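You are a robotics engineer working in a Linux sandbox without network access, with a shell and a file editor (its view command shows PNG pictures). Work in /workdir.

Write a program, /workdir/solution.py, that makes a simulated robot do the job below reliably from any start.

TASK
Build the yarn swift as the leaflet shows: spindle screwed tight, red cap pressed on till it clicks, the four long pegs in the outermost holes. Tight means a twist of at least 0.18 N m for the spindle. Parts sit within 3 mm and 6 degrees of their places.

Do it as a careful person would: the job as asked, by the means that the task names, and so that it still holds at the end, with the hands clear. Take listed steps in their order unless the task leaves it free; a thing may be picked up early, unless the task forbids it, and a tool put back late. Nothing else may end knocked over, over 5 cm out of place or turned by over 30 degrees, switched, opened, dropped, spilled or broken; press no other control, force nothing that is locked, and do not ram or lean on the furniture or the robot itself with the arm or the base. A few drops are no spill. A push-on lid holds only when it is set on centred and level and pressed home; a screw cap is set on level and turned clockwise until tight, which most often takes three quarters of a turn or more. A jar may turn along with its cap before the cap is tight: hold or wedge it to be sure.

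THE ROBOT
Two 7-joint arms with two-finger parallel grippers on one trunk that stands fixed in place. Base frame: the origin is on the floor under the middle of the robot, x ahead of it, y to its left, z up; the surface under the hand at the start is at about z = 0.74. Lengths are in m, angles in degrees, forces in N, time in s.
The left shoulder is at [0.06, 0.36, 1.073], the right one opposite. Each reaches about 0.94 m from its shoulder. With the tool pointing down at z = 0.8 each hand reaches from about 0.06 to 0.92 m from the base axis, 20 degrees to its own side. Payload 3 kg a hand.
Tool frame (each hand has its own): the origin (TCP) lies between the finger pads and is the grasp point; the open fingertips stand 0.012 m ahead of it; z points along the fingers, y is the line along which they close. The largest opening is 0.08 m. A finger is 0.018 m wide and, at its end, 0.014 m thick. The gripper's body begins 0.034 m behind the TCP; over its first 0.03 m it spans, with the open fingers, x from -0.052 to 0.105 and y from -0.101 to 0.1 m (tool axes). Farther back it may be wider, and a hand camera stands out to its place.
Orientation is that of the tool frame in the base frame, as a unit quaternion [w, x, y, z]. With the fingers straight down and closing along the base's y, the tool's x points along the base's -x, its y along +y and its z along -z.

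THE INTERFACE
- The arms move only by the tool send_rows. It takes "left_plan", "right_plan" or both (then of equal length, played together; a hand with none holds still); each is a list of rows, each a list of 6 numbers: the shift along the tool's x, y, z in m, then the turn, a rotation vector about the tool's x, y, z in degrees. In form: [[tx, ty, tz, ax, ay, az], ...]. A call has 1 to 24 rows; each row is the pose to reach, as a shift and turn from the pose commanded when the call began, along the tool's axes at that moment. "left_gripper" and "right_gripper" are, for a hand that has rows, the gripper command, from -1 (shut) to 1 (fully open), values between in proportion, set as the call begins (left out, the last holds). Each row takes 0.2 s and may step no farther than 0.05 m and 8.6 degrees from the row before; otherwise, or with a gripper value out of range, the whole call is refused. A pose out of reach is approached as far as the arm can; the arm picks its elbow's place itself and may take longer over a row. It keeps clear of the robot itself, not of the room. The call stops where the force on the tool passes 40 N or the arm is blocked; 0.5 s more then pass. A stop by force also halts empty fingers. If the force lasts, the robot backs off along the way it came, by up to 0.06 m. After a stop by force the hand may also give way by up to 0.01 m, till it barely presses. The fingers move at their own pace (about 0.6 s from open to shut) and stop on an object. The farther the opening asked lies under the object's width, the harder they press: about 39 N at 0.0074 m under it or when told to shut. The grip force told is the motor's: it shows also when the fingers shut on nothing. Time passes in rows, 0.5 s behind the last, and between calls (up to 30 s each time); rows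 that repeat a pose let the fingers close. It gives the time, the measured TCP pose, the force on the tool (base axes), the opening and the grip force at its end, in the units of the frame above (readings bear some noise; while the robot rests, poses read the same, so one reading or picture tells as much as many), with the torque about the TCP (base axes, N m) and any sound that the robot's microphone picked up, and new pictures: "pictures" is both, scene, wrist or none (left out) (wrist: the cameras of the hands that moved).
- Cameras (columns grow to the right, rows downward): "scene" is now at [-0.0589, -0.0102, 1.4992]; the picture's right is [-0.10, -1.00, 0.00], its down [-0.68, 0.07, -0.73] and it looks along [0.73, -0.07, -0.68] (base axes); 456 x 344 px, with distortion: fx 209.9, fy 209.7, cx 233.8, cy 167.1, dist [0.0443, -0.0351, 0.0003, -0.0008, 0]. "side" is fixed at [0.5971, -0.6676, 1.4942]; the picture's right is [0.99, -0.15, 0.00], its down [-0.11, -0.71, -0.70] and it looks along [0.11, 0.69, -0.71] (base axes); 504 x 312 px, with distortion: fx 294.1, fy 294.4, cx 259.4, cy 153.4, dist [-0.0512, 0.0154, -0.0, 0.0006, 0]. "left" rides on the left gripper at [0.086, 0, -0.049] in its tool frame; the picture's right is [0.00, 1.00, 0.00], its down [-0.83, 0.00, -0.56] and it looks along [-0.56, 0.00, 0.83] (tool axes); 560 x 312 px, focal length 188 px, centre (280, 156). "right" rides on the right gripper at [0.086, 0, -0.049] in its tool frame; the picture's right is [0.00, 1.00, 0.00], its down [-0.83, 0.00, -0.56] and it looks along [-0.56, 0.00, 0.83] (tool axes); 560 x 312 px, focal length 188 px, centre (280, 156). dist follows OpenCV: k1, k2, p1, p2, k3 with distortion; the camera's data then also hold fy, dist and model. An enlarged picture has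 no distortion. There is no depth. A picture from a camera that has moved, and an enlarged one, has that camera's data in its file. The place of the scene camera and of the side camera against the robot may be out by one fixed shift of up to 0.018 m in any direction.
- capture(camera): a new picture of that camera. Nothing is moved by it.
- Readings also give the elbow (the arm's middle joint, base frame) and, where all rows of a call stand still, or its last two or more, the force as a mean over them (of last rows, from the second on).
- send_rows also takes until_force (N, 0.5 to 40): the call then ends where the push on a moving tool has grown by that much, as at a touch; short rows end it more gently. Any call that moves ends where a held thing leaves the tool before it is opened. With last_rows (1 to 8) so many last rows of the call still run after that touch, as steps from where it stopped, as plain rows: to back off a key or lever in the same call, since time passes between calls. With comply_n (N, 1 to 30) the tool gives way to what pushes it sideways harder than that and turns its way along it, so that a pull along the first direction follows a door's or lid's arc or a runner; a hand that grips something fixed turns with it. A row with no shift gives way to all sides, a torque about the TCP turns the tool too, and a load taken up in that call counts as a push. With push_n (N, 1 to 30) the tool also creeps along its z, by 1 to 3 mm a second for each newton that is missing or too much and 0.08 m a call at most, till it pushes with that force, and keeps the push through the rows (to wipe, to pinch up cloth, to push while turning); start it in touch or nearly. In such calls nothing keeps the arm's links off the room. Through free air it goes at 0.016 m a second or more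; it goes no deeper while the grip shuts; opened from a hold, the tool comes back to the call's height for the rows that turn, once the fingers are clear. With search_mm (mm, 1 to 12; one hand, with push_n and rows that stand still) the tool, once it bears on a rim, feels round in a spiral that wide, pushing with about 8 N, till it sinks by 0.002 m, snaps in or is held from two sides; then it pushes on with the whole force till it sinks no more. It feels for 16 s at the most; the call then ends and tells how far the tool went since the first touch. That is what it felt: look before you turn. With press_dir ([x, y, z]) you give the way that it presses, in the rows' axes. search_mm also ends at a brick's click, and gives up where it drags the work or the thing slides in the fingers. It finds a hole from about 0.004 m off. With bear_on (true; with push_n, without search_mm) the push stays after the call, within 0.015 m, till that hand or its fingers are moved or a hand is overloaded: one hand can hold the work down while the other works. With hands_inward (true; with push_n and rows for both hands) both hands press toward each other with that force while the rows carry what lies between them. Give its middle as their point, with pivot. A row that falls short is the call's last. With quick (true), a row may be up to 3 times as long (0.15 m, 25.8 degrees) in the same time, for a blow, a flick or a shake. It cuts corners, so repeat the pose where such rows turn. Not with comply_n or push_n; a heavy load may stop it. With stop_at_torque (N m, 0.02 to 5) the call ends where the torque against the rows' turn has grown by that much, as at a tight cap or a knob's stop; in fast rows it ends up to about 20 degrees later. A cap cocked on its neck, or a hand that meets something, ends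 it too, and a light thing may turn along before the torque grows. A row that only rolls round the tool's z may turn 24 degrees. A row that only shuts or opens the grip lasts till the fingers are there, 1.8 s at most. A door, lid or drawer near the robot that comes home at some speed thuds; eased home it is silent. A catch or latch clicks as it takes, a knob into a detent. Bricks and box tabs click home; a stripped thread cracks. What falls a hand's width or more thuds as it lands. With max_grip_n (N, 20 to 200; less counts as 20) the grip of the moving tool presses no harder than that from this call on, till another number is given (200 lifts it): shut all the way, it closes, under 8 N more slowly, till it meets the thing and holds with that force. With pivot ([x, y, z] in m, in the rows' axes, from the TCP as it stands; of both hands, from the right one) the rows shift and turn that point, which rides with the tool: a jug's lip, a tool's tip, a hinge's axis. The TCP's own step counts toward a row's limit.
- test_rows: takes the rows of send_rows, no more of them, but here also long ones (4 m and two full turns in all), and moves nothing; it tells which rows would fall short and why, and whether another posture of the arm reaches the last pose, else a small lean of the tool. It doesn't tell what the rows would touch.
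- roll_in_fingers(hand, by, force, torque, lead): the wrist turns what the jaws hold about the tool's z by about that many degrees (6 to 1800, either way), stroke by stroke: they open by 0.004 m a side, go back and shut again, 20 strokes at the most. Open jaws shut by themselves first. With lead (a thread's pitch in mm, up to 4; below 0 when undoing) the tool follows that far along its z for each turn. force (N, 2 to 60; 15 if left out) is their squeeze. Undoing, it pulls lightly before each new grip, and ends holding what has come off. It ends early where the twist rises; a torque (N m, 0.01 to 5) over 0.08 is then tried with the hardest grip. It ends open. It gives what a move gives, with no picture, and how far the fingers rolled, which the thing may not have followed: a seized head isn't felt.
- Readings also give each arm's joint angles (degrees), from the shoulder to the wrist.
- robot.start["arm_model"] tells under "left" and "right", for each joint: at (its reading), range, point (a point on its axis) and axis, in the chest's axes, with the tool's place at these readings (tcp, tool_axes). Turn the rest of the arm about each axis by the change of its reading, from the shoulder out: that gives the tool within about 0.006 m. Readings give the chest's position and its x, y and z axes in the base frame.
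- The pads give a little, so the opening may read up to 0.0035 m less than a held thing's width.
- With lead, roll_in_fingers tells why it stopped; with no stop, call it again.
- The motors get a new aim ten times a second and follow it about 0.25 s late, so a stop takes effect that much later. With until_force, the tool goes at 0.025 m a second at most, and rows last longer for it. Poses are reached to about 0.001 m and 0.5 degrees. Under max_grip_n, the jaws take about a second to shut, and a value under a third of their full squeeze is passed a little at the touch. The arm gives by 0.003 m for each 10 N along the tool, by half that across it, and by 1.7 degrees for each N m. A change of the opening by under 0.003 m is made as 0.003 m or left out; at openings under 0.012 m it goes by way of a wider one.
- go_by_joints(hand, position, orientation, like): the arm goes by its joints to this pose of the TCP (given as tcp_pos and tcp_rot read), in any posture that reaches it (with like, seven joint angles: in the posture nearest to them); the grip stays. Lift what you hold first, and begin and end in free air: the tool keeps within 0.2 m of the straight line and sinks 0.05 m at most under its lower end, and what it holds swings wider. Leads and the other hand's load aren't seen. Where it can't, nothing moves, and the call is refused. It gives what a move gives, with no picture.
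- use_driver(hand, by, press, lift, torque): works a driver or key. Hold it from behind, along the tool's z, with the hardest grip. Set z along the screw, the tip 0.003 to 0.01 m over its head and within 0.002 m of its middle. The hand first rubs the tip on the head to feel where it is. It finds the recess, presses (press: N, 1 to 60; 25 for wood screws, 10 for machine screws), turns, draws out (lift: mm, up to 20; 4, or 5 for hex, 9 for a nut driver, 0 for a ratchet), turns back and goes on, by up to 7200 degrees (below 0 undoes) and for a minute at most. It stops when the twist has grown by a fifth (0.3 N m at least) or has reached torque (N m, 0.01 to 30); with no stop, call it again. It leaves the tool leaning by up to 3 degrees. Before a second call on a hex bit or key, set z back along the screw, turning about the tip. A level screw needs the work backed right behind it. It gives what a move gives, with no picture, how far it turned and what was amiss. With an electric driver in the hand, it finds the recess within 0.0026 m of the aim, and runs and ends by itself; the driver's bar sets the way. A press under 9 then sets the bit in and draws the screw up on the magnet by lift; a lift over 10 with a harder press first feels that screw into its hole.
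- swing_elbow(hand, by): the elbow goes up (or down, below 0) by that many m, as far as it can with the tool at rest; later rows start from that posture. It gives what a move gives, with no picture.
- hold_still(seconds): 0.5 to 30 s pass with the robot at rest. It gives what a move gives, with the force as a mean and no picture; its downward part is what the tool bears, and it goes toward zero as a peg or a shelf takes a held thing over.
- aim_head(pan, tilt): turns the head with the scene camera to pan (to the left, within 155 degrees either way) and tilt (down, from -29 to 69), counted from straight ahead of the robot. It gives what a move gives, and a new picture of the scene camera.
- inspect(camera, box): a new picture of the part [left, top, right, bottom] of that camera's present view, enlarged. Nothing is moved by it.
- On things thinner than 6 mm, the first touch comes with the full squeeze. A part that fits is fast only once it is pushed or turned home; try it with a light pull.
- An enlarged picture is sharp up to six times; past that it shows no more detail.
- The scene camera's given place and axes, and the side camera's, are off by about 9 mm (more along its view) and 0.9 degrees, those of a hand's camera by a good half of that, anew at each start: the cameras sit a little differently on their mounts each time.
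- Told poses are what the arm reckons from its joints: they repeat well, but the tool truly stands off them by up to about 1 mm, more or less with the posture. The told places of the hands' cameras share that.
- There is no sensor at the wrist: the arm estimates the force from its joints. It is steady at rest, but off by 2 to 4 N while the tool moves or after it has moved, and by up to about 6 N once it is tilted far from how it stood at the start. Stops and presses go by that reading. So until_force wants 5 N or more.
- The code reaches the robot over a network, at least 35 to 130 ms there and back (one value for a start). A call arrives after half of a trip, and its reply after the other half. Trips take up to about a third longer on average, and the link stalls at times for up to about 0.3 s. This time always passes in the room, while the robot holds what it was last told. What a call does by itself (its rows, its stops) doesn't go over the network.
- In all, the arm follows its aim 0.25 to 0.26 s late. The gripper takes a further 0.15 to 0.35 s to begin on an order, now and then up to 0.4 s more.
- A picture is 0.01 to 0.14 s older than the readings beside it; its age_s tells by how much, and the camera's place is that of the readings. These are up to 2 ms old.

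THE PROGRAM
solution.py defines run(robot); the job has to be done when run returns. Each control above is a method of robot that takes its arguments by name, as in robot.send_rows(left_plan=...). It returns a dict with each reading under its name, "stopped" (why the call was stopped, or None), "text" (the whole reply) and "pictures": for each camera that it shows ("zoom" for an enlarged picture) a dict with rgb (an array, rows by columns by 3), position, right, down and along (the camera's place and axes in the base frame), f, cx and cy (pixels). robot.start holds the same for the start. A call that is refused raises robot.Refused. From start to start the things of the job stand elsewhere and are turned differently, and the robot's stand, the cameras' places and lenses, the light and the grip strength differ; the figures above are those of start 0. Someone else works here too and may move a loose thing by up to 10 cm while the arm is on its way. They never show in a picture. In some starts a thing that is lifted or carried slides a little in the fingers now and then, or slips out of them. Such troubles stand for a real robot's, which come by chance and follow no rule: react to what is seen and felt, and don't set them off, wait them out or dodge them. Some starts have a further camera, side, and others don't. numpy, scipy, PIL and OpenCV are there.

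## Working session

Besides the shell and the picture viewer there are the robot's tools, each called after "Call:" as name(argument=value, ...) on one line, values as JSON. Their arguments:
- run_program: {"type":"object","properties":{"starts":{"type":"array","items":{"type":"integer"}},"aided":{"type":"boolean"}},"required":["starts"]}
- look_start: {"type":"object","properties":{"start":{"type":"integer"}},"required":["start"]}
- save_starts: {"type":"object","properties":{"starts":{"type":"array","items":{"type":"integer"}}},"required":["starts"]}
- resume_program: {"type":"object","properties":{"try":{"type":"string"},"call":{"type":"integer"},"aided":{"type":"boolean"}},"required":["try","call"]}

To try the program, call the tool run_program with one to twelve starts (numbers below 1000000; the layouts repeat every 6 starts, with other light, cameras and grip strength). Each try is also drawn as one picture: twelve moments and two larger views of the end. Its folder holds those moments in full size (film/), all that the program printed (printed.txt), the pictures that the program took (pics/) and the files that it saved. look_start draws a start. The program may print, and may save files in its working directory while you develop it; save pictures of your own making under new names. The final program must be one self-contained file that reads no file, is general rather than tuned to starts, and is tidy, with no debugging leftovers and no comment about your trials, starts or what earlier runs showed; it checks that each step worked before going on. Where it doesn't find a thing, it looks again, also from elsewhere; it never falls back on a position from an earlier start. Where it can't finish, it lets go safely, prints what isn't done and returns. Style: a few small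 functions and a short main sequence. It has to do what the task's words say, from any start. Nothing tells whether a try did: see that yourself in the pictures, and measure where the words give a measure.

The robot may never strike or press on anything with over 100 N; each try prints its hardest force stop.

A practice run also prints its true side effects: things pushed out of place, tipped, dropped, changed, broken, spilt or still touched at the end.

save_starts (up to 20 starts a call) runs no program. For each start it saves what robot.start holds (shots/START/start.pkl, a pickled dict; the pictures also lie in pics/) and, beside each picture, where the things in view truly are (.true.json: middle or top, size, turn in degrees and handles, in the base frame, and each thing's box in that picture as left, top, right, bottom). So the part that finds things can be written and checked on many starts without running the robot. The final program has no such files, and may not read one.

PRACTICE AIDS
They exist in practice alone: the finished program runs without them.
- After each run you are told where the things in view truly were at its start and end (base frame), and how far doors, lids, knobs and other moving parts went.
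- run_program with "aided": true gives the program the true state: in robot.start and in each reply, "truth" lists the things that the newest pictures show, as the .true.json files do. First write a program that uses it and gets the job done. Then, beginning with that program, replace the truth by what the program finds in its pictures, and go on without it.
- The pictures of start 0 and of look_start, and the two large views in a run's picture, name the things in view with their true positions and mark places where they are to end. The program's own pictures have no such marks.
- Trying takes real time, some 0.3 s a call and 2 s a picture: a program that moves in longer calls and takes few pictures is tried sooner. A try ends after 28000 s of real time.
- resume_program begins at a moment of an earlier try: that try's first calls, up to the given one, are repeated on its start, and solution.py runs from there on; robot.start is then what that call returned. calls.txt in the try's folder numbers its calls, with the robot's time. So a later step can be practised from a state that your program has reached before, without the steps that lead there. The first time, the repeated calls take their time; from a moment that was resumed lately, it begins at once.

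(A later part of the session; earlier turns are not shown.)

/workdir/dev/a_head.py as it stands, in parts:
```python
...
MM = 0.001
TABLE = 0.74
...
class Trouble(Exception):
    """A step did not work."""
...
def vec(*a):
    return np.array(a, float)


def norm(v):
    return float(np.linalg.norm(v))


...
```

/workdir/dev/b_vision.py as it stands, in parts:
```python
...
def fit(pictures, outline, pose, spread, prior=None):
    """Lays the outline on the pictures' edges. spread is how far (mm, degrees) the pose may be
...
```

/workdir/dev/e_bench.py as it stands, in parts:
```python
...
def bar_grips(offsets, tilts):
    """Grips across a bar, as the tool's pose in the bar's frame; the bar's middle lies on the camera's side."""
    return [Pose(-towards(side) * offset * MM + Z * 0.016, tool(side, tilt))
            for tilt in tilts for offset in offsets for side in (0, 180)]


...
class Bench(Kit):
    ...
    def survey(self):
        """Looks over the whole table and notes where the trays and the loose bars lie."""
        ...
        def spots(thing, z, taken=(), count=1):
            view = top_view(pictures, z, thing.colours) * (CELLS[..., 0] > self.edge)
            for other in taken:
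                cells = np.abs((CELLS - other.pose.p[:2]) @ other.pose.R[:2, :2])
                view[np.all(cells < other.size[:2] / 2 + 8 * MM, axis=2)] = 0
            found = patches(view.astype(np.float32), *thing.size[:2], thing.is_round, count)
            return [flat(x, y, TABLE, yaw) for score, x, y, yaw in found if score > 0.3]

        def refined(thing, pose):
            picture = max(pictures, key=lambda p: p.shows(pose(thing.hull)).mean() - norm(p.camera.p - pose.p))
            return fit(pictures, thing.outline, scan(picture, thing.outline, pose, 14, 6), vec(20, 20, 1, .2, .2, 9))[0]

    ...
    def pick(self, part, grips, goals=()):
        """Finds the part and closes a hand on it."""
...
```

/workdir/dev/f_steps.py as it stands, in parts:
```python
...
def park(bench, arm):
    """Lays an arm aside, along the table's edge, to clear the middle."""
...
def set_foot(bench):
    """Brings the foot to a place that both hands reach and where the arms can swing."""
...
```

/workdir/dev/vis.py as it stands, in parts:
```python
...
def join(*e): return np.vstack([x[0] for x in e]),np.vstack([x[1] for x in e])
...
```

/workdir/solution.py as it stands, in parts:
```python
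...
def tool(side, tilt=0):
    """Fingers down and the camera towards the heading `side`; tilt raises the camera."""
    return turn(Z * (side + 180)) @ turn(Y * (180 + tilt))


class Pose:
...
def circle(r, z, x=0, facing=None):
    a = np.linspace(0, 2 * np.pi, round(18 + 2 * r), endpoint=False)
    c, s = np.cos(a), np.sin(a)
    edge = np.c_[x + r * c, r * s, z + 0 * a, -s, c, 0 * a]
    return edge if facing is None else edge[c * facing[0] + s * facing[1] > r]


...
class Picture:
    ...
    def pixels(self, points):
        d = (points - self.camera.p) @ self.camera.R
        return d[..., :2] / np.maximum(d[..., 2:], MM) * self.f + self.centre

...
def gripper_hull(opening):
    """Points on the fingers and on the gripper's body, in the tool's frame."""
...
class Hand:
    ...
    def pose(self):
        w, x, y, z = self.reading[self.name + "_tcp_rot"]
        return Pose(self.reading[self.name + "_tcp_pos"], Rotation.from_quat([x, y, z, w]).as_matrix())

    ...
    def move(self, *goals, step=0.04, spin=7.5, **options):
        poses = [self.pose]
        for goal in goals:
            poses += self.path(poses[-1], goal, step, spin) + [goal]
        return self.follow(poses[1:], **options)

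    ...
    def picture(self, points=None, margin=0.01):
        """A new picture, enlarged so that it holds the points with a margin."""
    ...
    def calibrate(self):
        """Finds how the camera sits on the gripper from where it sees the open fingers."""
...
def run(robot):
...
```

```bash
cd /workdir && cat dev/c_kit.py dev/d_hand.py
```

```text
# ---------------------------------------------------------------- the kit

class Thing:
    """A part or a tray. Its origin is the middle of its underside; sizes are given in mm."""

    def __init__(self, name, size, colours, outline, tray=None, slot=None, blocks=None):
        self.name, self.colours, self.outline, self.tray = name, colours, outline, tray
        self.size = vec(*size) * MM
        self.is_round = size[0] == size[1]
        self.slot = None if slot is None else Pose(vec(*slot) * MM)
        self.blocks = np.array(blocks or [(size[0] / 2, size[1] / 2, 0, size[2])]) * MM
        self.hull = np.vstack([self.surface(*block) for block in self.blocks])
        self.pose = None
        self.built = False

    def surface(self, l, w, z0, z1):
        if self.is_round:
            rim = circle(l / MM, 0)[::3, :2] * MM
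        else:
            rim = np.array([(x, y) for x in np.linspace(-l, l, int(l / 0.005)) for y in (-w, w)])
        return np.array([(x, y, z) for x, y in rim for z in np.linspace(z0, z1, 2 + int((z1 - z0) / 0.025))])

    def distance(self, points):
        x, y, z = self.pose.inverse()(points).T
        gaps = []
        for l, w, z0, z1 in self.blocks:
            across = np.hypot(x, y) - l if self.is_round else np.maximum(abs(x) - l, abs(y) - w)
            gaps.append(np.maximum(across, np.maximum(z0 - z, z - z1)).min())
        return min(gaps)

    def screens(self, margin):
        return [(self.pose, vec(-l, -w, z0) - margin, vec(l, w, z1) + margin) for l, w, z0, z1 in self.blocks]


PEG_HOLES = [(s * r, 4.75) for s in (1, -1) for r in (130, 170, 210)]
ANY = ("white", "pale", "dark", "brass", "red")


class Kit:
    def __init__(self):
        pale = ("pale",)
        self.board = Thing("parts board", (190, 130, 24), ANY, bar(190, 130, 24))
        self.holder = Thing("peg holder", (230, 50, 20), pale, bar(230, 50, 20))
        self.foot = Thing("swift foot", (240, 40, 20), pale, bar(240, 40, 20, [(0, 4.2), (0, 7)], 1))
        self.cross = Thing("cross foot", (240, 40, 20), pale, bar(240, 40, 20, [(0, 4.5)], -1))
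        self.dark = Thing("dark arm", (460, 30, 16), ("dark",), bar(460, 30, 16, PEG_HOLES + [(0, 4.2)], 1))
        self.pale = Thing("pale arm", (460, 30, 16), pale,
                          bar(460, 30, 16, PEG_HOLES + [(0, 4.2), (75, 3.2), (-75, 3.2)], -1))
        self.spindle = Thing("spindle", (8, 8, 80), ("white",), spindle, self.board, (-40, -35, 6),
                             [(4, 4, 0, 80), (15, 15, 18, 34)])
        self.spacer = Thing("spacer ring", (36, 36, 10), ("dark",), ring(18, 10), self.board, (-55, 35, 32))
        self.bearing = Thing("bearing washer", (42, 42, 5), ("white",), ring(21, 5), self.board, (10, 35, 32))
        self.washer = Thing("top washer", (28, 28, 5), ("brass",), ring(14, 5), self.board, (65, 35, 32))
        self.cap = Thing("red cap", (26, 26, 24), ("red",), cap, self.board, (40, -35, 24))
        self.pegs = [Thing(f"skein peg {i + 1}", (14, 14, 104), pale, peg(7, 104), self.holder, (x, 0, 6))
                     for i, x in enumerate((-45, 0, 45, 90))]
        self.blue = Thing("yarn end peg", (13, 13, 54), ("blue",), peg(6.5, 54), self.holder, (-90, 0, 6))
        self.things = [self.board, self.holder, self.foot, self.cross, self.dark, self.pale, self.spindle,
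                       self.spacer, self.bearing, self.washer, self.cap, *self.pegs, self.blue]


# ---------------------------------------------------------------- hands

def gripper_hull(opening):
    """Points on the fingers and on the gripper's body, in the tool's frame."""
    w = opening / 2 / MM
    tips = [(x, w + y, z) for x, z in ((-9, -5), (9, -5), (-9, 9), (9, 9), (-6, 12), (6, 12), (0, 12))
            for y in (0, 7, 14.5)]
    shanks = [(x, w + y, z) for x in (-10, 10) for y, z in ((16, -7), (23, -18), (32, -30))]
    half = np.array(tips + shanks)
    face = [(x, y, -34) for x in np.linspace(-52, 105, 16) for y in np.linspace(-101, 101, 21)]
    walls = [(x, y, z) for x in (-52, 105) for y in np.linspace(-101, 101, 21) for z in (-50, -65, -90)]
    return np.vstack([half, half * (1, -1, 1), face, walls]) * MM


class Hand:
    def __init__(self, robot, name):
        self.robot, self.name = robot, name
        self.sign = 1 if name == "left" else -1
        self.shoulder = vec(0.06, 0.36 * self.sign, 1.073)
        self.mount = Pose(CAMERA, CAMERA_AXES)
        self.reading = robot.start
        self.load = None
        self.grasp = None

    def call(self, control, **arguments):
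        reply = getattr(self.robot, control)(**arguments)
        if self.name + "_tcp_pos" in reply:
            self.reading = reply
        if self.load:
            self.load.pose = self.pose * self.grasp
        return reply

    @property
    def pose(self):
        w, x, y, z = self.reading[self.name + "_tcp_rot"]
        return Pose(self.reading[self.name + "_tcp_pos"], Rotation.from_quat([x, y, z, w]).as_matrix())

    @property
    def force(self):
        return vec(*self.reading[self.name + "_wrist_force"])

    @property
    def opening(self):
        return self.reading[self.name + "_opening"]

    def mid_side(self, pose):
        """The camera's heading with the wrist in the middle of its range."""
        return heading(pose((0, 0, -0.2)) - self.shoulder) + 135 * self.sign

    def side(self, pose):
        """The camera's heading, counted so that the wrist turns through its own range."""
        middle = self.mid_side(pose)
        return middle + wrap(heading(pose.R[:, 1]) + 90 - middle)

    def reaches(self, pose):
        arm = (pose((0, 0, -0.207)) - self.shoulder) @ pose.R
        return (np.hypot(arm[2], norm(arm[:2]) - 0.088) < 0.708
                and abs(self.side(pose) - self.mid_side(pose)) < 156)

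    def path(self, start, goal, step=0.04, spin=7.5):
        a, b = self.side(start), self.side(goal)
        first = turn(-Z * a) @ start.R
        rest = rotvec(turn(-Z * b) @ goal.R @ first.T)
        n = int(max(norm(goal.p - start.p) / step, (abs(b - a) + norm(rest)) / spin)) + 1
        return [Pose(start.p + f * (goal.p - start.p), turn(Z * (a + f * (b - a))) @ turn(f * rest) @ first)
                for f in np.arange(1, n + 1) / n]

    def follow(self, poses, width=None, **options):
        if width is not None:
            options[self.name + "_gripper"] = float(np.clip(width / 0.04 - 1, -1, 1))
        for chunk in np.array_split(poses, (len(poses) - 1) // 24 + 1):
            steps = [self.pose.inverse() * pose for pose in chunk]
            options[self.name + "_plan"] = [np.r_[s.p, rotvec(s.R)].tolist() for s in steps]
            reply = self.call("send_rows", **options)
            if reply["stopped"]:
                break
        return reply

    def move(self, *goals, step=0.04, spin=7.5, **options):
        poses = [self.pose]
        for goal in goals:
            poses += self.path(poses[-1], goal, step, spin) + [goal]
        return self.follow(poses[1:], **options)

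    def rise(self, height, **options):
        return self.move(self.pose.moved(Z * height), **options)

    def jaws(self, width):
        return self.follow([self.pose] * 5, width)

    def relax(self):
        """Gives way until the tool no longer pushes."""
        for _ in range(5):
            if norm(self.force) < 3.5:
                break
            self.move(self.pose.moved(self.force * vec(0.2, 0.2, 0.35) * MM))

    def settle(self, goal, tolerance=0.3 * MM):
        """Brings the load to the goal in several small moves, since the joints stick a little."""
        for _ in range(7):
            self.move(goal * self.grasp.inverse(), step=0.015)
            if norm((self.load.pose.p - goal.p)[:2]) < tolerance:
                break

    def screens(self):
        """The fingers, as boxes."""
        w = self.opening / 2
        boxes = [((-0.01, w - 0.5 * MM, -0.008), (0.01, w + 0.016, 0.0125)),
                 ((-0.012, w + 0.006, -0.02), (0.012, w + 0.026, -0.005)),
                 ((-0.016, w + 0.006, -0.06), (0.016, w + 0.05, -0.018))]
        return [(self.pose * Pose((0, 0, 0), np.diag([1, s, 1])), vec(*low), vec(*high))
                for low, high in boxes for s in (1, -1)]

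    def picture(self, points=None, margin=0.01):
        """A new picture, enlarged so that it holds the points with a margin."""
        box = np.array([0, 0, 560, 312])
        if points is not None:
            d = (self.pose * self.mount).inverse()(np.reshape(points, (-1, 3)))
            d[:, 2] = np.maximum(d[:, 2], 0.03)
            u, pad = d[:, :2] / d[:, 2:] * 188 + (280, 156), margin * 188 / d[:, 2:]
            low, high = np.maximum((u - pad).min(0), 0), np.minimum((u + pad).max(0), (560, 312))
            half = np.clip(((high - low) / (560, 312)).max(), 0.2, 1) * vec(280, 156)
            middle = np.clip((low + high) / 2, half, (560, 312) - half)
            box = np.r_[middle - half, middle + half].round().astype(int)
        if box[2] - box[0] > 500:
            data = self.call("capture", camera=self.name)["pictures"][self.name]
        else:
            data = self.call("inspect", camera=self.name, box=box.tolist())["pictures"]["zoom"]
        return Picture(data, self.pose, self.mount, self.screens())

    def calibrate(self):
        """Finds how the camera sits on the gripper from where it sees the open fingers."""
        outline, spread = fingers(self.opening), vec(30, 30, 30, 1, 1, 1)
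        tcp, ray = self.pose, self.pose.R @ CAMERA / norm(CAMERA)
        for margin, half in ((0.025, 16), (0.006, 2)):
            picture = self.picture(tcp(outline(None)[:, :3] * MM), margin)
            picture.screens = []
            axes = (tcp.R[:, 1], np.cross(tcp.R[:, 1], ray))
            guesses = [scan(picture, outline, tcp.moved(ray * d * MM), half, 0, axes) for d in grid(half - 2, 4)]
            seen, quality = max((fit([picture], outline, g, spread, tcp) for g in guesses), key=lambda r: r[1])
            if quality < 0.7:
                return False
            self.mount = seen.inverse() * picture.camera
        return True
```

```bash
cd /workdir && cat dev/e_bench.py dev/f_steps.py dev/m1.py dev/dbg.py dev/mk.sh dev/p.sh
```

```text
# ---------------------------------------------------------------- the bench

HOVER = 0.075


def bar_grips(offsets, tilts):
    """Grips across a bar, as the tool's pose in the bar's frame; the bar's middle lies on the camera's side."""
    return [Pose(-towards(side) * offset * MM + Z * 0.016, tool(side, tilt))
            for tilt in tilts for offset in offsets for side in (0, 180)]


def round_grips(part, height, tilts, depth=0):
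    """Grips on an upright round part, those with the camera on its far side first."""
    away = heading(part.pose.p - vec(0.06, np.sign(part.pose.p[1]) * 0.36, 0)) - part.pose.yaw
    axes = [tool(away + side, tilt) for tilt in tilts for side in sorted(range(-90, 91, 10), key=abs)]
    return [Pose(Z * height * MM - R[:, 2] * depth * MM, R) for R in axes]


class Bench(Kit):
    """Both hands, and where everything was last seen."""

    def __init__(self, robot):
        super().__init__()
        self.hands = [Hand(robot, "right"), Hand(robot, "left")]
        self.edge = None
        self.surveys = 0

    # ------------------------------------------------------------ moving

    def clearance(self, points, skip=()):
        return min([t.distance(points) for t in self.things if t.pose and t not in skip], default=1)

    def admits(self, hand, tcp, part, opening):
        """Whether the hand can hold the part at this pose without touching anything else."""
        points = tcp(gripper_hull(opening))
        return hand.reaches(tcp) and points[:, 2].min() > TABLE + MM and self.clearance(points, [part]) > 2 * MM

    def travel(self, hand, goal, width=None):
        """Goes to the goal at the lowest height at which the way is clear."""
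        points = gripper_hull(max(hand.opening, width or 0))
        if hand.load:
            points = np.vstack([points, hand.grasp(hand.load.hull)])
        start, top = hand.pose, max(hand.pose.p[2], goal.p[2])
        for z in np.arange(top, top + 0.25, 0.012):
            up, over = (Pose((*pose.p[:2], z), pose.R) for pose in (start, goal))
            swept = np.vstack([pose(points) for pose in hand.path(up, over, 0.02, 5)])
            if self.clearance(swept, [hand.load]) > 0.009 and swept[:, 2].min() > TABLE + 2 * MM:
                break
        reply = hand.move(up, over, goal, step=0.025 if hand.load else 0.04, width=width)
        if reply["stopped"]:
            raise Trouble(f"the {hand.name} hand was stopped on its way: {reply['stopped']}")

    def retire(self, hand):
        rest = Pose((0.52, 0.5 * hand.sign, 0.98), tool(45 * hand.sign, 0))
        if norm(hand.pose.p - rest.p) > 0.01 and not hand.load:
            self.travel(hand, rest)

    def make_way(self, hand):
        self.retire(next(other for other in self.hands if other is not hand))

    # ------------------------------------------------------------ looking

    def overlook(self, hand):
        """Takes the hand high over the table, to another place each time."""
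        x, y = ((0.57, 0.22), (0.6, 0.36), (0.54, 0.14))[self.surveys % 3]
        self.travel(hand, Pose((x, y * hand.sign, 1.04), tool(0, 38)), 0.08)

    def prepare(self):
        for hand in self.hands:
            hand.rise(max(0.0, 1.0 - hand.pose.p[2]))
            for self.surveys in range(3):
                self.overlook(hand)
                if hand.calibrate():
                    break
            else:
                raise Trouble(f"the {hand.name} camera does not see its fingers")
        self.surveys = 0

    def survey(self):
        """Looks over the whole table and notes where the trays and the loose bars lie."""
        free = [hand for hand in self.hands if not hand.load]
        for hand in free:
            self.overlook(hand)
        self.surveys += 1
        pictures = [hand.picture() for hand in free]
        held = [hand.load for hand in self.hands]
        floor = top_view(pictures, TABLE, ("table", "white"))[:, 80:-80].mean(1) < 0.3
        self.edge = self.edge or CELLS[np.flatnonzero(floor[:70]).max(initial=0), 0, 0]

        def spots(thing, z, taken=(), count=1):
            view = top_view(pictures, z, thing.colours) * (CELLS[..., 0] > self.edge)
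            for other in taken:
                cells = np.abs((CELLS - other.pose.p[:2]) @ other.pose.R[:2, :2])
                view[np.all(cells < other.size[:2] / 2 + 8 * MM, axis=2)] = 0
            found = patches(view.astype(np.float32), *thing.size[:2], thing.is_round, count)
            return [flat(x, y, TABLE, yaw) for score, x, y, yaw in found if score > 0.3]

        def refined(thing, pose):
            picture = max(pictures, key=lambda p: p.shows(pose(thing.hull)).mean() - norm(p.camera.p - pose.p))
            return fit(pictures, thing.outline, scan(picture, thing.outline, pose, 14, 6), vec(20, 20, 1, .2, .2, 9))[0]

        for thing in (self.board, self.dark, self.pale):
            if not thing.built and thing not in held:
                thing.pose = next((refined(thing, p) for p in spots(thing, TABLE + 0.014)), thing.pose)
        taken = [t for t in (self.board, self.pale) if t.pose and t not in held and not t.built]
        short = spots(self.foot, TABLE + 0.015, taken, 3)
        for tray, mark in ((self.holder, self.blue), (self.board, self.cap)):
            seen = spots(mark, TABLE + 0.042) if mark.tray else []
            if seen and tray is self.holder and short:
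                nearest = min(short, key=lambda p: abs(norm(p.p - seen[0].p) - 0.09) + abs(p.inverse()(seen[0].p)[1]))
                tray.pose = refined(tray, nearest)
            if seen and tray.pose:
                ways = (tray.pose, tray.pose * flat(0, 0, 0, 180))
                tray.pose = min(ways, key=lambda p: norm((p * mark.slot).p - seen[0].p))
        short = [p for p in short if not self.holder.pose or norm(p.p - self.holder.pose.p) > 0.035]
        for thing in (self.foot, self.cross):
            if short and not thing.built and thing not in held:
                near = thing.pose.p if thing.pose else vec(0.8, -1, 0)
                short.sort(key=lambda p: norm(p.p - near))
                thing.pose = refined(thing, short.pop(0))
        for thing in self.things:
            if thing.tray and thing.tray.pose:
                thing.pose = thing.tray.pose * thing.slot
        missing = [t.name for t in self.things if not t.pose]
        if missing:
            raise Trouble("not found: " + ", ".join(missing))

    def locate(self, picture, thing, half, outline=None, free=(0.5, 0.2)):
        """Fits a thing that stands about level near where it was last seen; gives how well it fits."""
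        outline = outline or thing.outline
        swing = 0 if thing.is_round else half / 3
        guess = scan(picture, outline, thing.pose, half, swing)
        pose, quality = fit([picture], outline, guess, vec(9, 9, free[0], free[1], free[1], 3))
        log_fit(picture, outline, pose, quality, thing.name)  # DEBUG
        if quality > 0.6:
            thing.pose = pose
        return quality > 0.6

    def view(self, hand, thing, points, margin=0.01):
        """A picture of the points, which knows what may hide the thing."""
        picture = hand.picture(points, margin)
        picture.screens += [box for t in self.things if t.pose and t is not thing for box in t.screens(-2 * MM)]
        return picture

    def sight(self, hand, thing, half):
        middle = thing.hull[np.abs(thing.hull[:, 0]) < 0.125]
        return self.locate(self.view(hand, thing, thing.pose(middle), half * MM + 0.004), thing, half)

    # ------------------------------------------------------------ handling

    def choose(self, part, grips, goals):
        """The first grip, and its hand, that serves both where the part is and at one of its goals."""
        opening = part.size[1] + 0.012
        hands = sorted(self.hands, key=lambda hand: norm(hand.shoulder - part.pose.p))
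        for grip in grips:
            for hand in hands:
                if self.admits(hand, part.pose * grip, part, opening) and (
                        not goals or any(self.admits(hand, goal * grip, part, opening) for goal in goals)):
                    return hand, grip
        return None, None

    def pick(self, part, grips, goals=()):
        """Finds the part and closes a hand on it."""
        for hand in self.hands:
            if hand.load is part:
                return hand
        for half in (14, 4):
            hand, grip = self.choose(part, grips, goals)
            if not hand:
                raise Trouble(f"no way to grip the {part.name}")
            hover = (part.pose * grip).moved(Z * HOVER)
            if half < 14 and norm(hover.p - hand.pose.p) < 0.02 and norm(rotvec(hover.R @ hand.pose.R.T)) < 12:
                break
            self.make_way(hand)
            self.travel(hand, hover, part.size[1] + 0.012)
            if not self.sight(hand, part, half):
                raise Trouble(f"the {part.name} is not where it was seen")
        goal = part.pose * grip
        hand.move(goal.moved(Z * 0.03), step=0.02)
        if hand.move(goal, step=0.005, until_force=10)["stopped"]:
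            raise Trouble(f"the fingers met something over the {part.name}")
        for _ in range(3):
            if norm(hand.pose.p - goal.p) > 0.7 * MM:
                hand.move(goal)
        hand.jaws(0)
        hand.load, hand.grasp = part, hand.pose.inverse() * part.pose
        hand.grasp.p[1] -= hand.grasp(grip.p)[1]
        part.tray = None
        self.check_load(hand)
        return hand

    def check_load(self, hand, picture=None):
        """Measures anew how the load sits in the fingers."""
        part = hand.load
        if not -4 * MM < hand.opening - part.size[1] < 2 * MM:
            hand.load = None
            raise Trouble(f"the {part.name} is not in the fingers")
        axes = hand.pose.R.T[[0, 2]]
        for half, swing in ((2, 0), (18, 16)):
            if picture is None or swing:
                picture = hand.picture(part.pose(part.hull), half * MM + 0.004)
            guess = scan(picture, part.outline, part.pose, half, swing, axes)
            pose, quality = fit([picture], part.outline, guess, vec(3, 3, 3, 3, 3, 3))
            log_fit(picture, part.outline, pose, quality, "held " + part.name)  # DEBUG
            if quality > 0.7:
                hand.grasp, part.pose = hand.pose.inverse() * pose, pose
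                return
        raise Trouble(f"the {part.name} is not seen in the fingers")

    def release(self, hand):
        part, hand.load = hand.load, None
        hand.relax()
        hand.jaws(part.size[1] + 0.012)
        hand.rise(HOVER, step=0.02)


# ---------------------------------------------------------------- steps

def both_ways(pose):
    return [pose, pose * flat(0, 0, 0, 180)]


def shift(bench, part, goal, grips):
    """Moves a bar to another place on the table."""
    goal = min(both_ways(goal), key=lambda g: abs(wrap(g.yaw - part.pose.yaw)))
    hand = bench.pick(part, grips, [goal])
    hand.rise(5 * MM)
    bench.travel(hand, (goal * hand.grasp.inverse()).moved(Z * 5 * MM))
    bench.check_load(hand)
    hand.move(goal * hand.grasp.inverse(), step=2 * MM, until_force=8)
    bench.release(hand)
    part.pose = flat(*part.pose.p[:2], TABLE, part.pose.yaw)
    if not bench.sight(hand, part, 8):
        raise Trouble(f"the {part.name} is not where it was put")


def park(bench, arm):
    """Lays an arm aside, along the table's edge, to clear the middle."""
    places = [flat(bench.edge + x, y, TABLE, 90) for y in (-0.44, -0.5, 0.5) for x in np.arange(0.04, 0.2, 0.005)]
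    free = [p for p in places if bench.clearance(p(arm.hull), [arm]) > 0.034]
    if not free:
        raise Trouble(f"no room for the {arm.name}")
    shift(bench, arm, free[0], bar_grips((30,), (0, 10)))


def set_foot(bench):
    """Brings the foot to a place that both hands reach and where the arms can swing."""
    places = [flat(bench.edge + x, y, TABLE, 90) for x in (0.14, 0.16, 0.18) for y in (-0.03, -0.06, 0, -0.09, 0.03)]

    def room(place):
        feet = np.vstack([place(bench.foot.hull), (place * flat(0, 0, 0, 90))(bench.cross.hull)])
        arms = place(circle(230, 55)[:, :3] * MM)
        return min(bench.clearance(feet, [bench.foot]), bench.clearance(arms) + 0.01, 0.025)
    shift(bench, bench.foot, max(places, key=room), bar_grips((38, -38, 60, -60, 80, -80, 100, -100), (0, 10, -10, 20, 30)))
    bench.foot.built = True


def aim(bench, hand, target, outline, seats, entry, aside):
    """Sees the load and its target in one picture, from beside the way in; gives the load's seat."""
    def seat():
        return max(seats(), key=lambda s: hand.reaches(s * hand.grasp.inverse()))

    tcp = seat() * hand.grasp.inverse()
    aside = turn(Z * hand.side(tcp)) @ aside * MM
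    bench.travel(hand, tcp.moved(Z * (entry + 0.01) + aside))
    part = hand.load
    near = part.hull[np.abs(part.hull[:, 0]) < 0.05]
    picture = hand.picture(np.vstack([part.pose(near), seat()(near)]), 0.012)
    bench.check_load(hand, picture)
    picture.screens += part.screens(MM)
    if not bench.locate(picture, target, 6, outline):
        raise Trouble(f"the {target.name} is not where it was")
    return seat()
def run(robot):
    b=Bench(robot)
    b.prepare()
    b.survey()
    park(b,b.pale); park(b,b.dark); set_foot(b)
    seats=lambda: both_ways(b.foot.pose*flat(0,0,0,90))
    h=b.pick(b.cross,bar_grips((38,),(0,10,20)),seats())
    h.rise(0.005)
    for off in ((0,0,0),(0,0,0),(1,0,0),(-1,0,0),(0,1,0),(1,-1,0),(-1,1,1),(0,0,1.5)):
        print('== offset',off)
        seat=aim(b,h,b.foot,b.foot.outline,seats,0.02,vec(0,60,0))
        g=seat.moved(vec(off[0],off[1],0)*MM,Z*off[2])
        h.settle(g.moved(Z*0.022)); print('  settled',(b.cross.pose.p-g.p)/MM,b.cross.pose.yaw-g.yaw)
        h.move(g.moved(-Z*MM)*h.grasp.inverse(),step=1.5*MM,until_force=6); print('  lowered',(b.cross.pose.p-seat.p)/MM)
        for k in range(3):
            if b.cross.pose.p[2]-seat.p[2]<0.003: break
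            h.follow([h.pose]*2,push_n=8,search_mm=2,press_dir=(h.pose.R.T@-Z).tolist()); h.relax(); print('  searched',(b.cross.pose.p-seat.p)/MM)
        b.check_load(h)
        h.rise(0.03,step=0.004)
    print('calls',DBG['calls'])


np.set_printoptions(precision=4, suppress=True, linewidth=170)
import os, pickle
DBG = dict(n=0, robot=None, t=0)
def draw(pic, outline, pose, scale=2, col=(0,255,0), im=None):
    if im is None: im=cv2.resize(np.ascontiguousarray(pic.rgb[:,:,::-1]).astype(np.uint8),None,fx=scale,fy=scale,interpolation=cv2.INTER_CUBIC)
    for u in pic.trace(outline,pose)[1]:
        cv2.circle(im,tuple(np.round(((u+.5)*scale-.5)*8).astype(int).tolist()),int(4*scale)+2,col,-1,cv2.LINE_AA,3)
    return im
def show(P): return '(%.4f %.4f %.4f yaw %.2f lean %.2f)'%(*P.p,P.yaw,P.lean)
TRUE={'dark arm':'dark swift arm','pale arm':'pale swift arm','red cap':'spindle cap'}
def true_of(name,p):
    name=name.replace('held ',''); name=TRUE.get(name,name)
    if name.startswith('skein'): name='skein peg'
    c=[t for t in DBG.get('truth',[]) if t['name']==name]
    if not c: return ''
    t=min(c,key=lambda t:norm(vec(*t['centre'])-p))
    return 'true %s bot %.3f yaw %s tilt %s'%(t['centre'][:2],t['foot_top_z'][0],t['yaw'],t['tilt'])
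def log_fit(pic, outline, pose, q, name):
    DBG['n']+=1
    print('  fit %d %s q=%.2f %s %s'%(DBG['n'],name,q,show(pose),true_of(name,pose.p)))
    im=draw(pic,outline,pose,1); cv2.putText(im,'%d %s %.2f'%(DBG['n'],name,q),(3,13),0,0.45,(0,255,255),1)
    cv2.imwrite('fit%03d.jpg'%DBG['n'],im)
_call=Hand.call
STD=('time','left_','right_','chest','head pan','stops so far')
def _logged(self,control,**a):
    r=_call(self,control,**a)
    if 'truth' in r and r.get('pictures'):
        T=r['truth']; DBG['truth']=T['things'] if isinstance(T,dict) else T
    DBG['calls']=DBG.get('calls',0)+1
    if control not in ('inspect','capture'):
        extra=[l for l in r['text'].split('\n') if not l.startswith(STD) and 'joints allow' not in l]
        opts={k:v for k,v in a.items() if not k.endswith('_plan') and not k.endswith('_gripper')}
        if extra or opts or DBG.get('v'): st(self,'%s %s'%(opts,extra))
    return r
Hand.call=_logged
def st(h,tag=''):
    print('   #%d t=%.0f %s p=%s F=%s T=%s op=%.4f %s'%(DBG['calls'],h.reading['time'],h.name[0],h.pose.p,h.force,h.reading[h.name+'_ft_torque'],h.opening,tag))
#!/bin/bash
# usage: mk.sh main.py  -> debug build
cd /workdir; cat dev/a_head.py dev/b_vision.py dev/c_kit.py dev/d_hand.py dev/e_bench.py dev/f_steps.py dev/dbg.py $1 > solution.py; python -m py_compile solution.py
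#!/bin/bash
# p.sh run [from] [to] : compact print of a run's log
f=$(ls -d /workdir/runs/$1* | head -1)/printed.txt
sed -n "${2:-1},${3:-999}p" $f | sed -e "s/, 'press_dir': \[[^]]*\]//" -e 's/lean //' -e "s/'until_force'/uf/; s/'//g; s/  */ /g" | cut -c1-${W:-260}
```

```bash
cd /workdir && cat solution.py | tail -40; ls runs | tail -5; ls runs/019*/ runs/019*/pics | head -40
```

```text
        if points is not None:
            d = (self.pose * self.mount).inverse()(np.reshape(points, (-1, 3)))
            d[:, 2] = np.maximum(d[:, 2], 0.03)
            u, pad = d[:, :2] / d[:, 2:] * 188 + (280, 156), margin * 188 / d[:, 2:]
            low, high = np.maximum((u - pad).min(0), 0), np.minimum((u + pad).max(0), (560, 312))
            half = np.clip(((high - low) / (560, 312)).max(), 0.2, 1) * vec(280, 156)
            middle = np.clip((low + high) / 2, half, (560, 312) - half)
            box = np.r_[middle - half, middle + half].round().astype(int)
        if box[2] - box[0] > 500:
            data = self.call("capture", camera=self.name)["pictures"][self.name]
        else:
            data = self.call("inspect", camera=self.name, box=box.tolist())["pictures"]["zoom"]
        return Picture(data, self.pose, self.mount, self.screens())

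    def calibrate(self):
        """Finds how the camera sits on the gripper from where it sees the open fingers."""
        outline, spread = fingers(self.opening), vec(30, 30, 30, 1, 1, 1)
        tcp, ray = self.pose, self.pose.R @ CAMERA / norm(CAMERA)
        for margin, half in ((0.025, 16), (0.006, 2)):
            picture = self.picture(tcp(outline(None)[:, :3] * MM), margin)
            picture.screens = []
            axes = (tcp.R[:, 1], np.cross(tcp.R[:, 1], ray))
            guesses = [scan(picture, outline, tcp.moved(ray * d * MM), half, 0, axes) for d in grid(half - 2, 4)]
            seen, quality = max((fit([picture], outline, g, spread, tcp) for g in guesses), key=lambda r: r[1])
            if quality < 0.7:
                return False
            self.mount = seen.inverse() * picture.camera
        return True
import pickle
def run(robot):
    R,L=Hand(robot,'right'),Hand(robot,'left'); log=[]
    R.move(Pose((0.62,-0.3,1.0),tool(0,30))); R.calibrate()
    L.move(Pose((0.6,0.12,1.0),tool(0,0)),width=0.04)
    R.move(Pose((0.6,-0.2,0.96),tool(-90,-25)))
    for side in (0,90,180,270):
        L.move(Pose((0.6,0.12,1.0),tool(side,0)))
        p=R.picture(L.pose(np.array([[0.11,.11,0.02],[-.11,-.11,-.12],[-.11,.11,0.02],[.11,-.11,-.12]])))
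        im=cv2.resize(p.rgb[:,:,::-1].astype(np.uint8),None,fx=1.6,fy=1.6,interpolation=cv2.INTER_CUBIC)
        for u in p.pixels(L.pose(gripper_hull(L.opening))): cv2.circle(im,tuple(((u+.5)*1.6).astype(int).tolist()),1,(0,255,0),-1)
        cv2.imwrite('g%03d.png'%side,im)
015_start3
016_start1
017_start2
018_start2
019_start0
runs/019_start0/:
calls.txt
film
film.png
g000.png
g090.png
g180.png
g270.png
pics
printed.txt
solution.py

runs/019_start0/pics:
000_left.json
000_left.png
000_right.json
000_right.png
000_scene.json
000_scene.png
000_side.json
000_side.png
004_zoom.json
004_zoom.png
005_zoom.json
005_zoom.png
012_zoom.json
012_zoom.png
014_zoom.json
014_zoom.png
017_zoom.json
017_zoom.png
019_zoom.json
019_zoom.png
```

```bash
cd /workdir && python - <<'E'
s=open('solution.py').read()
i=s.index('import pickle\ndef run')
s=s[:i]+'''def run(robot):
    R,L=Hand(robot,'right'),Hand(robot,'left')
    R.move(Pose((0.62,-0.3,1.0),tool(0,30))); R.calibrate()
    L.move(Pose((0.6,0.14,0.90),tool(0,0)),width=0.04)
    R.move(Pose((0.6,-0.2,0.96),tool(-90,-25)))
    for side in (0,90,180,270):
        L.move(Pose((0.6,0.14,0.90),tool(side,0)))
        p=R.picture(L.pose(np.array([[0.11,.11,0.02],[-.11,-.11,-.12],[-.11,.11,0.02],[.11,-.11,-.12]])))
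        im=cv2.resize(p.rgb[:,:,::-1].astype(np.uint8),None,fx=1.6,fy=1.6,interpolation=cv2.INTER_CUBIC)
        cv2.imwrite('r%03d.png'%side,im)
        for u in p.pixels(L.pose(gripper_hull(L.opening))): cv2.circle(im,tuple(((u+.5)*1.6).astype(int).tolist()),1,(0,255,0),-1)
        cv2.imwrite('g%03d.png'%side,im)
        print(p.camera.p,p.camera.R[:,2])
'''
open('solution.py','w').write(s)
E
```

```text
(no output)
```

Call:
run_program(starts=[0], aided=true)

```text
start 0: the program ran to its end; ended at 30 s after 15 calls; force stops 0; side effects: none; picture: runs/020_start0/film.png
truly, at the start (base frame, m): swift foot middle [0.806, -0.067, 0.75], turned -117.0 degrees; cross foot middle [0.804, 0.177, 0.75], turned 2.0 degrees; spacer ring middle [0.867, -0.288, 0.777], turned -92.0 degrees; bearing washer middle [0.865, -0.353, 0.774], turned -92.0 degrees; top washer middle [0.864, -0.408, 0.774], turned -92.0 degrees; dark swift arm middle [0.678, -0.097, 0.748], turned -90.0 degrees; pale swift arm middle [0.594, -0.103, 0.748], turned -88.0 degrees; skein peg middle [0.757, 0.283, 0.798], turned -87.0 degrees; skein peg middle [0.802, 0.285, 0.798], turned -87.0 degrees; skein peg middle [0.847, 0.287, 0.798], turned -87.0 degrees; skein peg middle [0.892, 0.289, 0.798], turned -87.0 degrees; yarn end peg middle [0.712, 0.281, 0.773], turned -87.0 degrees; spindle middle [0.796, -0.301, 0.786], turned -92.0 degrees; spindle cap middle [0.794, -0.381, 0.776], turned -92.0 degrees; peg holder middle [0.802, 0.285, 0.75], turned -87.0 degrees; parts board middle [0.83, -0.342, 0.758], turned -92.0 degrees
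truly, at the end (base frame, m): swift foot middle [0.806, -0.067, 0.75], turned -117.0 degrees; cross foot middle [0.804, 0.177, 0.75], turned 2.0 degrees; spacer ring middle [0.867, -0.288, 0.777], turned -92.0 degrees; bearing washer middle [0.865, -0.353, 0.774], turned -92.0 degrees; top washer middle [0.864, -0.408, 0.774], turned -92.0 degrees; dark swift arm middle [0.678, -0.097, 0.748], turned -90.0 degrees; pale swift arm middle [0.594, -0.103, 0.748], turned -88.0 degrees; skein peg middle [0.757, 0.283, 0.798], turned -87.0 degrees; skein peg middle [0.802, 0.285, 0.798], turned -87.0 degrees; skein peg middle [0.847, 0.287, 0.798], turned -87.0 degrees; skein peg middle [0.892, 0.289, 0.798], turned -87.0 degrees; yarn end peg middle [0.712, 0.281, 0.773], turned -87.0 degrees; spindle middle [0.796, -0.301, 0.786], turned -92.0 degrees; spindle cap middle [0.794, -0.381, 0.776], turned -92.0 degrees; peg holder middle [0.802, 0.285, 0.75], turned -87.0 degrees; parts board middle [0.83, -0.342, 0.758], turned -92.0 degrees
[ 0.60155531 -0.28844262  0.96812944] [-0.00451548  0.86110662 -0.50844816]
[ 0.60155531 -0.28844262  0.96812944] [-0.00451548  0.86110662 -0.50844816]
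[ 0.60155531 -0.28844262  0.96812944] [-0.00451548  0.86110662 -0.50844816]
[ 0.60155531 -0.28844262  0.96812944] [-0.00451548  0.86110662 -0.50844816]
```

```bash
cd /workdir && python -c "
import cv2,numpy as np
i=[cv2.imread('runs/020_start0/g%03d.png'%s) for s in (0,90,180,270)]
cv2.imwrite('pics/a.png',np.vstack([np.hstack(i[:2]),np.hstack(i[2:])]))"
```

```text
(no output)
```

View /workdir/pics/a.png

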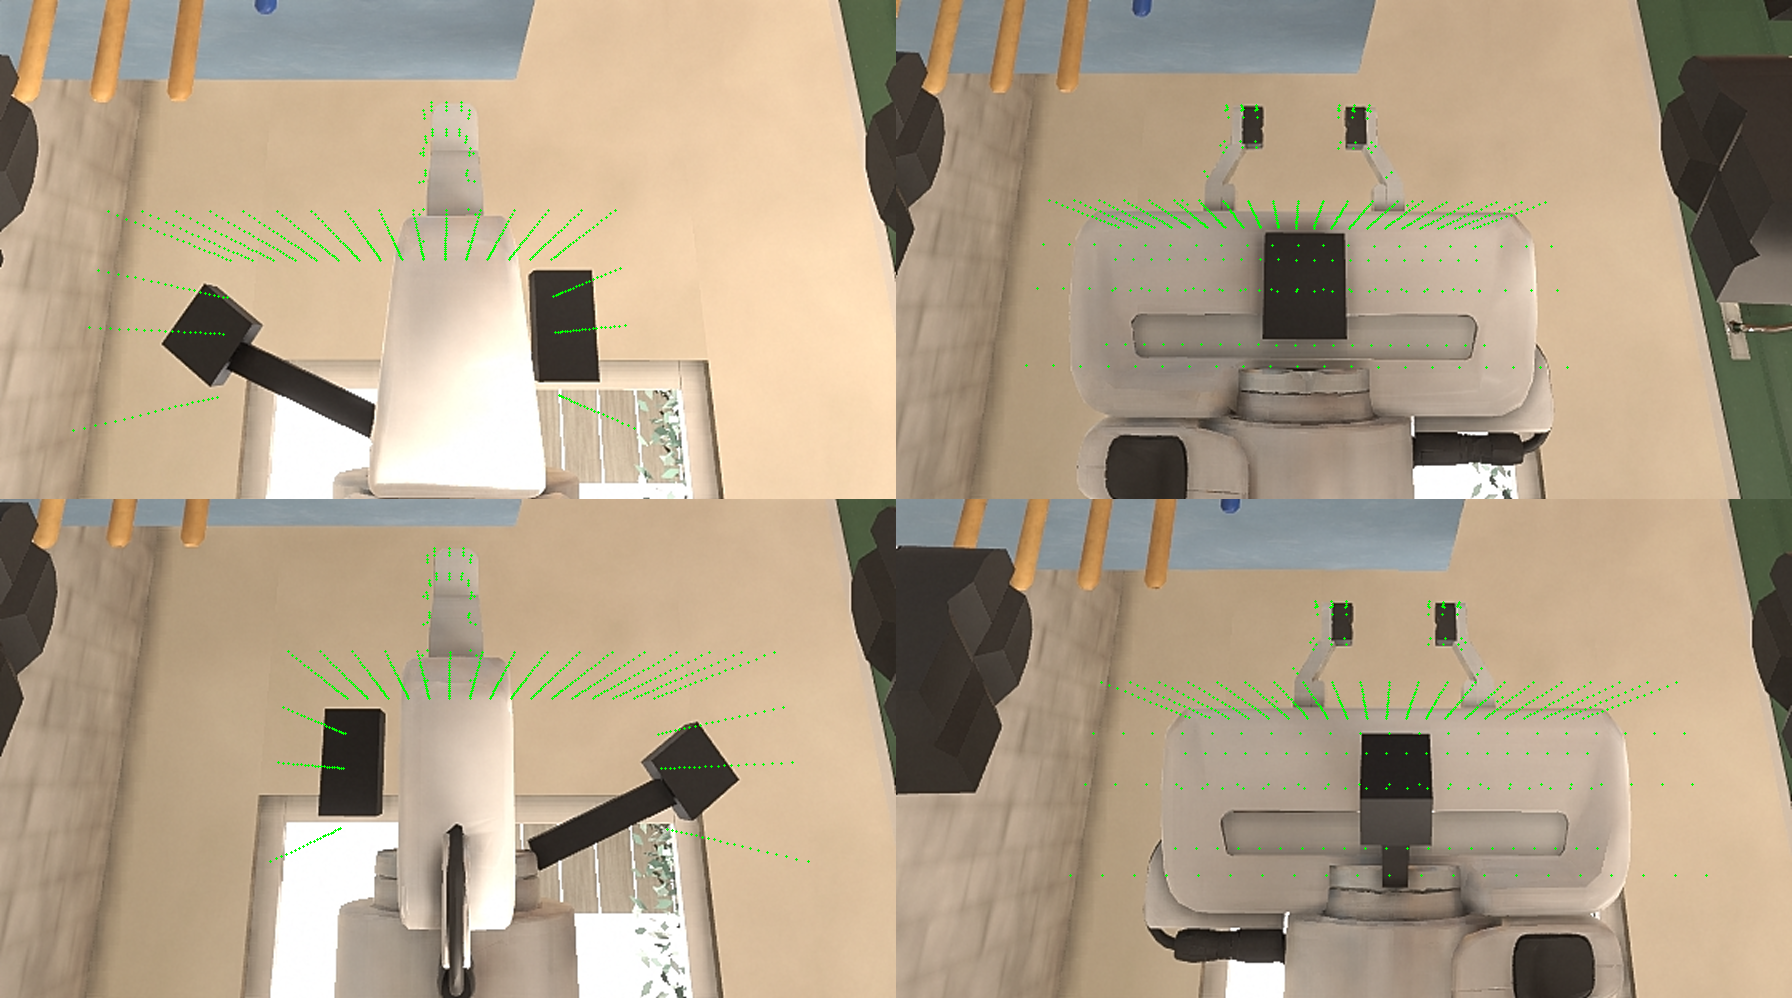

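```bash
cd /workdir && python - <<'E'
s=open('dev/d_hand.py').read()
a=s.index('    face = [(x, y, -34)'); b=s.index('class Hand:')
s=s[:a]+'''    return np.vstack([half, half * (1, -1, 1), BODY]) * MM


'''+s[b:]
s=s.replace('''def gripper_hull(opening):''','''def shell(x0, x1, w, z0, z1):
    """Points on the face and the sides of a box."""
    xs, ys = np.linspace(x0, x1, 5), np.linspace(-w, w, 2 + w // 5)
    return [(x, y, z) for z in np.linspace(z0, z1, 3) for x in xs for y in ys if z == z0 or x in (x0, x1) or abs(y) == w]


BODY = np.array(shell(-22, 22, 101, -34, -110) + shell(-53, -22, 19, -44, -88) + shell(75, 115, 19, -47, -92))


def gripper_hull(opening):''')
open('dev/d_hand.py','w').write(s)
E
dev/mk.sh dev/m1.py
```

```text
(no output)
```

Call:
run_program(starts=[2], aided=true)

```text
start 2: the program crashed; ended at 98 s after 52 calls; force stops 0; side effects: none; picture: runs/021_start2/film.png
truly, at the start (base frame, m): swift foot middle [0.833, -0.005, 0.75], turned -64.0 degrees; cross foot middle [0.805, 0.184, 0.75], turned 7.0 degrees; spacer ring middle [0.837, -0.251, 0.777], turned -79.0 degrees; bearing washer middle [0.849, -0.314, 0.774], turned -79.0 degrees; top washer middle [0.86, -0.368, 0.774], turned -79.0 degrees; dark swift arm middle [0.666, -0.098, 0.748], turned -86.0 degrees; pale swift arm middle [0.592, -0.12, 0.748], turned -92.0 degrees; skein peg middle [0.767, 0.305, 0.798], turned -56.0 degrees; skein peg middle [0.804, 0.33, 0.798], turned -56.0 degrees; skein peg middle [0.842, 0.355, 0.798], turned -56.0 degrees; skein peg middle [0.879, 0.38, 0.798], turned -56.0 degrees; yarn end peg middle [0.729, 0.28, 0.773], turned -56.0 degrees; spindle middle [0.771, -0.278, 0.786], turned -79.0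 degrees; spindle cap middle [0.786, -0.357, 0.776], turned -79.0 degrees; parts board middle [0.813, -0.311, 0.758], turned -79.0 degrees
truly, at the end (base frame, m): swift foot middle [0.875, 0.032, 0.75], turned -64.0 degrees; cross foot middle [0.805, 0.184, 0.75], turned 7.0 degrees; spacer ring middle [0.837, -0.251, 0.777], turned -79.0 degrees; bearing washer middle [0.849, -0.314, 0.774], turned -79.0 degrees; top washer middle [0.86, -0.368, 0.774], turned -79.0 degrees; dark swift arm middle [0.639, -0.439, 0.748], turned -90.0 degrees; pale swift arm middle [0.571, -0.44, 0.748], turned -90.0 degrees; skein peg middle [0.767, 0.305, 0.798], turned -56.0 degrees; skein peg middle [0.804, 0.33, 0.798], turned -56.0 degrees; skein peg middle [0.842, 0.355, 0.798], turned -56.0 degrees; skein peg middle [0.879, 0.38, 0.798], turned -56.0 degrees; yarn end peg middle [0.729, 0.28, 0.773], turned -56.0 degrees; spindle middle [0.771, -0.278, 0.786], turned -79.0 degrees; spindle cap middle [0.786, -0.357, 0.776], turned -79.0 degrees; peg holder middle [0.804, 0.33, 0.75], turned -56.0 degrees; leaflet middle [1.114, 0.026, 0.873], turned -83.0 degrees
  fit 1 pale arm q=1.00 (0.5922 -0.1197 0.7394 yaw 88.38 lean 0.19) true [0.592, -0.12] bot 0.740 yaw -92.0 tilt 0
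   #20 t=42 r p=[ 0.5925 -0.0895  0.7554] F=[-1.8  0.6  0.1] T=[0.18, -0.2, 0.09] op=0.0420 {'until_force': 10} []
  fit 2 held pale arm q=1.00 (0.5915 -0.1200 0.7401 yaw 88.40 lean 0.16) true [0.592, -0.12] bot 0.740 yaw -92.0 tilt 0
  fit 3 held pale arm q=1.00 (0.5723 -0.4396 0.7447 yaw 89.53 lean 0.06) true [0.573, -0.439] bot 0.744 yaw -90.0 tilt 0
   #26 t=51 r p=[ 0.5743 -0.4096  0.7554] F=[-4.1  1.2 -1.4] T=[-0.13, -0.54, 0.25] op=0.0297 {'until_force': 8} []
  fit 4 pale arm q=1.00 (0.5713 -0.4400 0.7402 yaw 90.07 lean 0.03) true [0.571, -0.44] bot 0.740 yaw -90.0 tilt 0
  fit 5 dark arm q=0.99 (0.6658 -0.0983 0.7391 yaw 94.45 lean 0.12) true [0.666, -0.098] bot 0.740 yaw -86.0 tilt 0
   #38 t=70 r p=[ 0.6687 -0.1281  0.7546] F=[-1.5 -1.   0.4] T=[0.18, -0.12, 0.09] op=0.0416 {'until_force': 10} []
  fit 6 held dark arm q=0.97 (0.6657 -0.0983 0.7397 yaw 94.41 lean 0.09) true [0.666, -0.098] bot 0.740 yaw -86.0 tilt 0
  fit 7 held dark arm q=0.97 (0.6408 -0.4402 0.7457 yaw 90.13 lean 0.28) true [0.641, -0.44] bot 0.745 yaw -90.0 tilt 0
   #45 t=80 r p=[ 0.6387 -0.4694  0.7554] F=[-1.9  1.8 -0.3] T=[-0.26, -0.24, -0.02] op=0.0297 {'until_force': 8} []
  fit 8 dark arm q=0.99 (0.6387 -0.4396 0.7397 yaw 90.08 lean 0.05) true [0.639, -0.439] bot 0.740 yaw -90.0 tilt 0
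  fit 9 swift foot q=0.18 (0.8392 0.0098 0.7392 yaw 116.85 lean 0.24) true [0.875, 0.032] bot 0.740 yaw -64.0 tilt 0
Traceback (most recent call last):
  File "solution.py", line 864, in run
    park(b,b.pale); park(b,b.dark); set_foot(b)
                                    ~~~~~~~~^^^
  File "solution.py", line 801, in set_foot
    shift(bench, bench.foot, max(places, key=room), bar_grips((38, -38, 60, -60, 80, -80, 100, -100), (0, 10, -10, 20, 30)))
    ~~~~~^^^^^^^^^^^^^^^^^^^^^^^^^^^^^^^^^^^^^^^^^^^^^^^^^^^^^^^^^^^^^^^^^^^^^^^^^^^^^^^^^^^^^^^^^^^^^^^^^^^^^^^^^^^^^^^^^^^
  File "solution.py", line 773, in shift
    hand = bench.pick(part, grips, [goal])
  File "solution.py", line 724, in pick
    raise Trouble(f"the {part.name} is not where it was seen")
<run_path>.Trouble: the swift foot is not where it was seen
```

```bash
cd /workdir && python - <<'E'
s=open('dev/f_steps.py').read()
s+='''

def attempt(bench, step, *parts, tries=5):
    """Does a step; after a mishap it looks over the table again and starts the step anew."""
    for left in reversed(range(tries)):
        try:
            if bench.stale:
                bench.survey()
            return step(bench, *parts)
        except Trouble as trouble:
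            print(f"{step.__name__}: {trouble}")
            bench.stale = True
            if not left:
                raise
'''
open('dev/f_steps.py','w').write(s)
s=open('dev/e_bench.py').read()
s=s.replace('''        self.surveys = 0

    # ------------------------------------------------------------ moving''','''        self.surveys = 0
        self.stale = True

    # ------------------------------------------------------------ moving''')
s=s.replace('''        for thing in (self.foot, self.cross):
            if short and not thing.built and thing not in held:
                near = thing.pose.p if thing.pose else vec(0.8, -1, 0)
                short.sort(key=lambda p: norm(p.p - near))
                thing.pose = refined(thing, short.pop(0))
''','''        feet = [t for t in (self.foot, self.cross) if not t.built and t not in held]
        for pose in short[:len(feet)]:
            hand = min(free, key=lambda hand: norm(hand.pose.p - pose.p))
            close = hand.picture(pose(self.foot.hull), 0.02)
            fits = [(*fit([close], t.outline, refined(t, pose), vec(9, 9, 1, .2, .2, 3)), t) for t in feet]
            print("   feet", [(t.name, round(q, 2)) for _, q, t in fits])  # DEBUG
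            pose, _, thing = max(fits, key=lambda r: r[1])
            thing.pose = pose
            feet.remove(thing)
''')
s=s.replace('''            raise Trouble("not found: " + ", ".join(missing))
''','''            raise Trouble("not found: " + ", ".join(missing))
        self.stale = False
''')
s=s.replace('''        short = spots(self.foot, TABLE + 0.015, taken, 3)''','''        taken += [t for t in (self.foot, self.cross) if t.built]
        short = spots(self.foot, TABLE + 0.015, taken, 3)''')
open('dev/e_bench.py','w').write(s)
s=open('dev/m1.py').read()
s=s.replace('''    b.survey()
    park(b,b.pale); park(b,b.dark); set_foot(b)
''','''    attempt(b,park,b.pale); attempt(b,park,b.dark); attempt(b,set_foot)
''').replace('''    h=b.pick(b.cross,bar_grips((38,),(0,10,20)),seats())''','''    h=attempt(b,lambda b: b.pick(b.cross,bar_grips((38,),(0,10,20)),seats()))''')
open('dev/m1.py','w').write(s)
E
dev/mk.sh dev/m1.py
```

```text
(no output)
```

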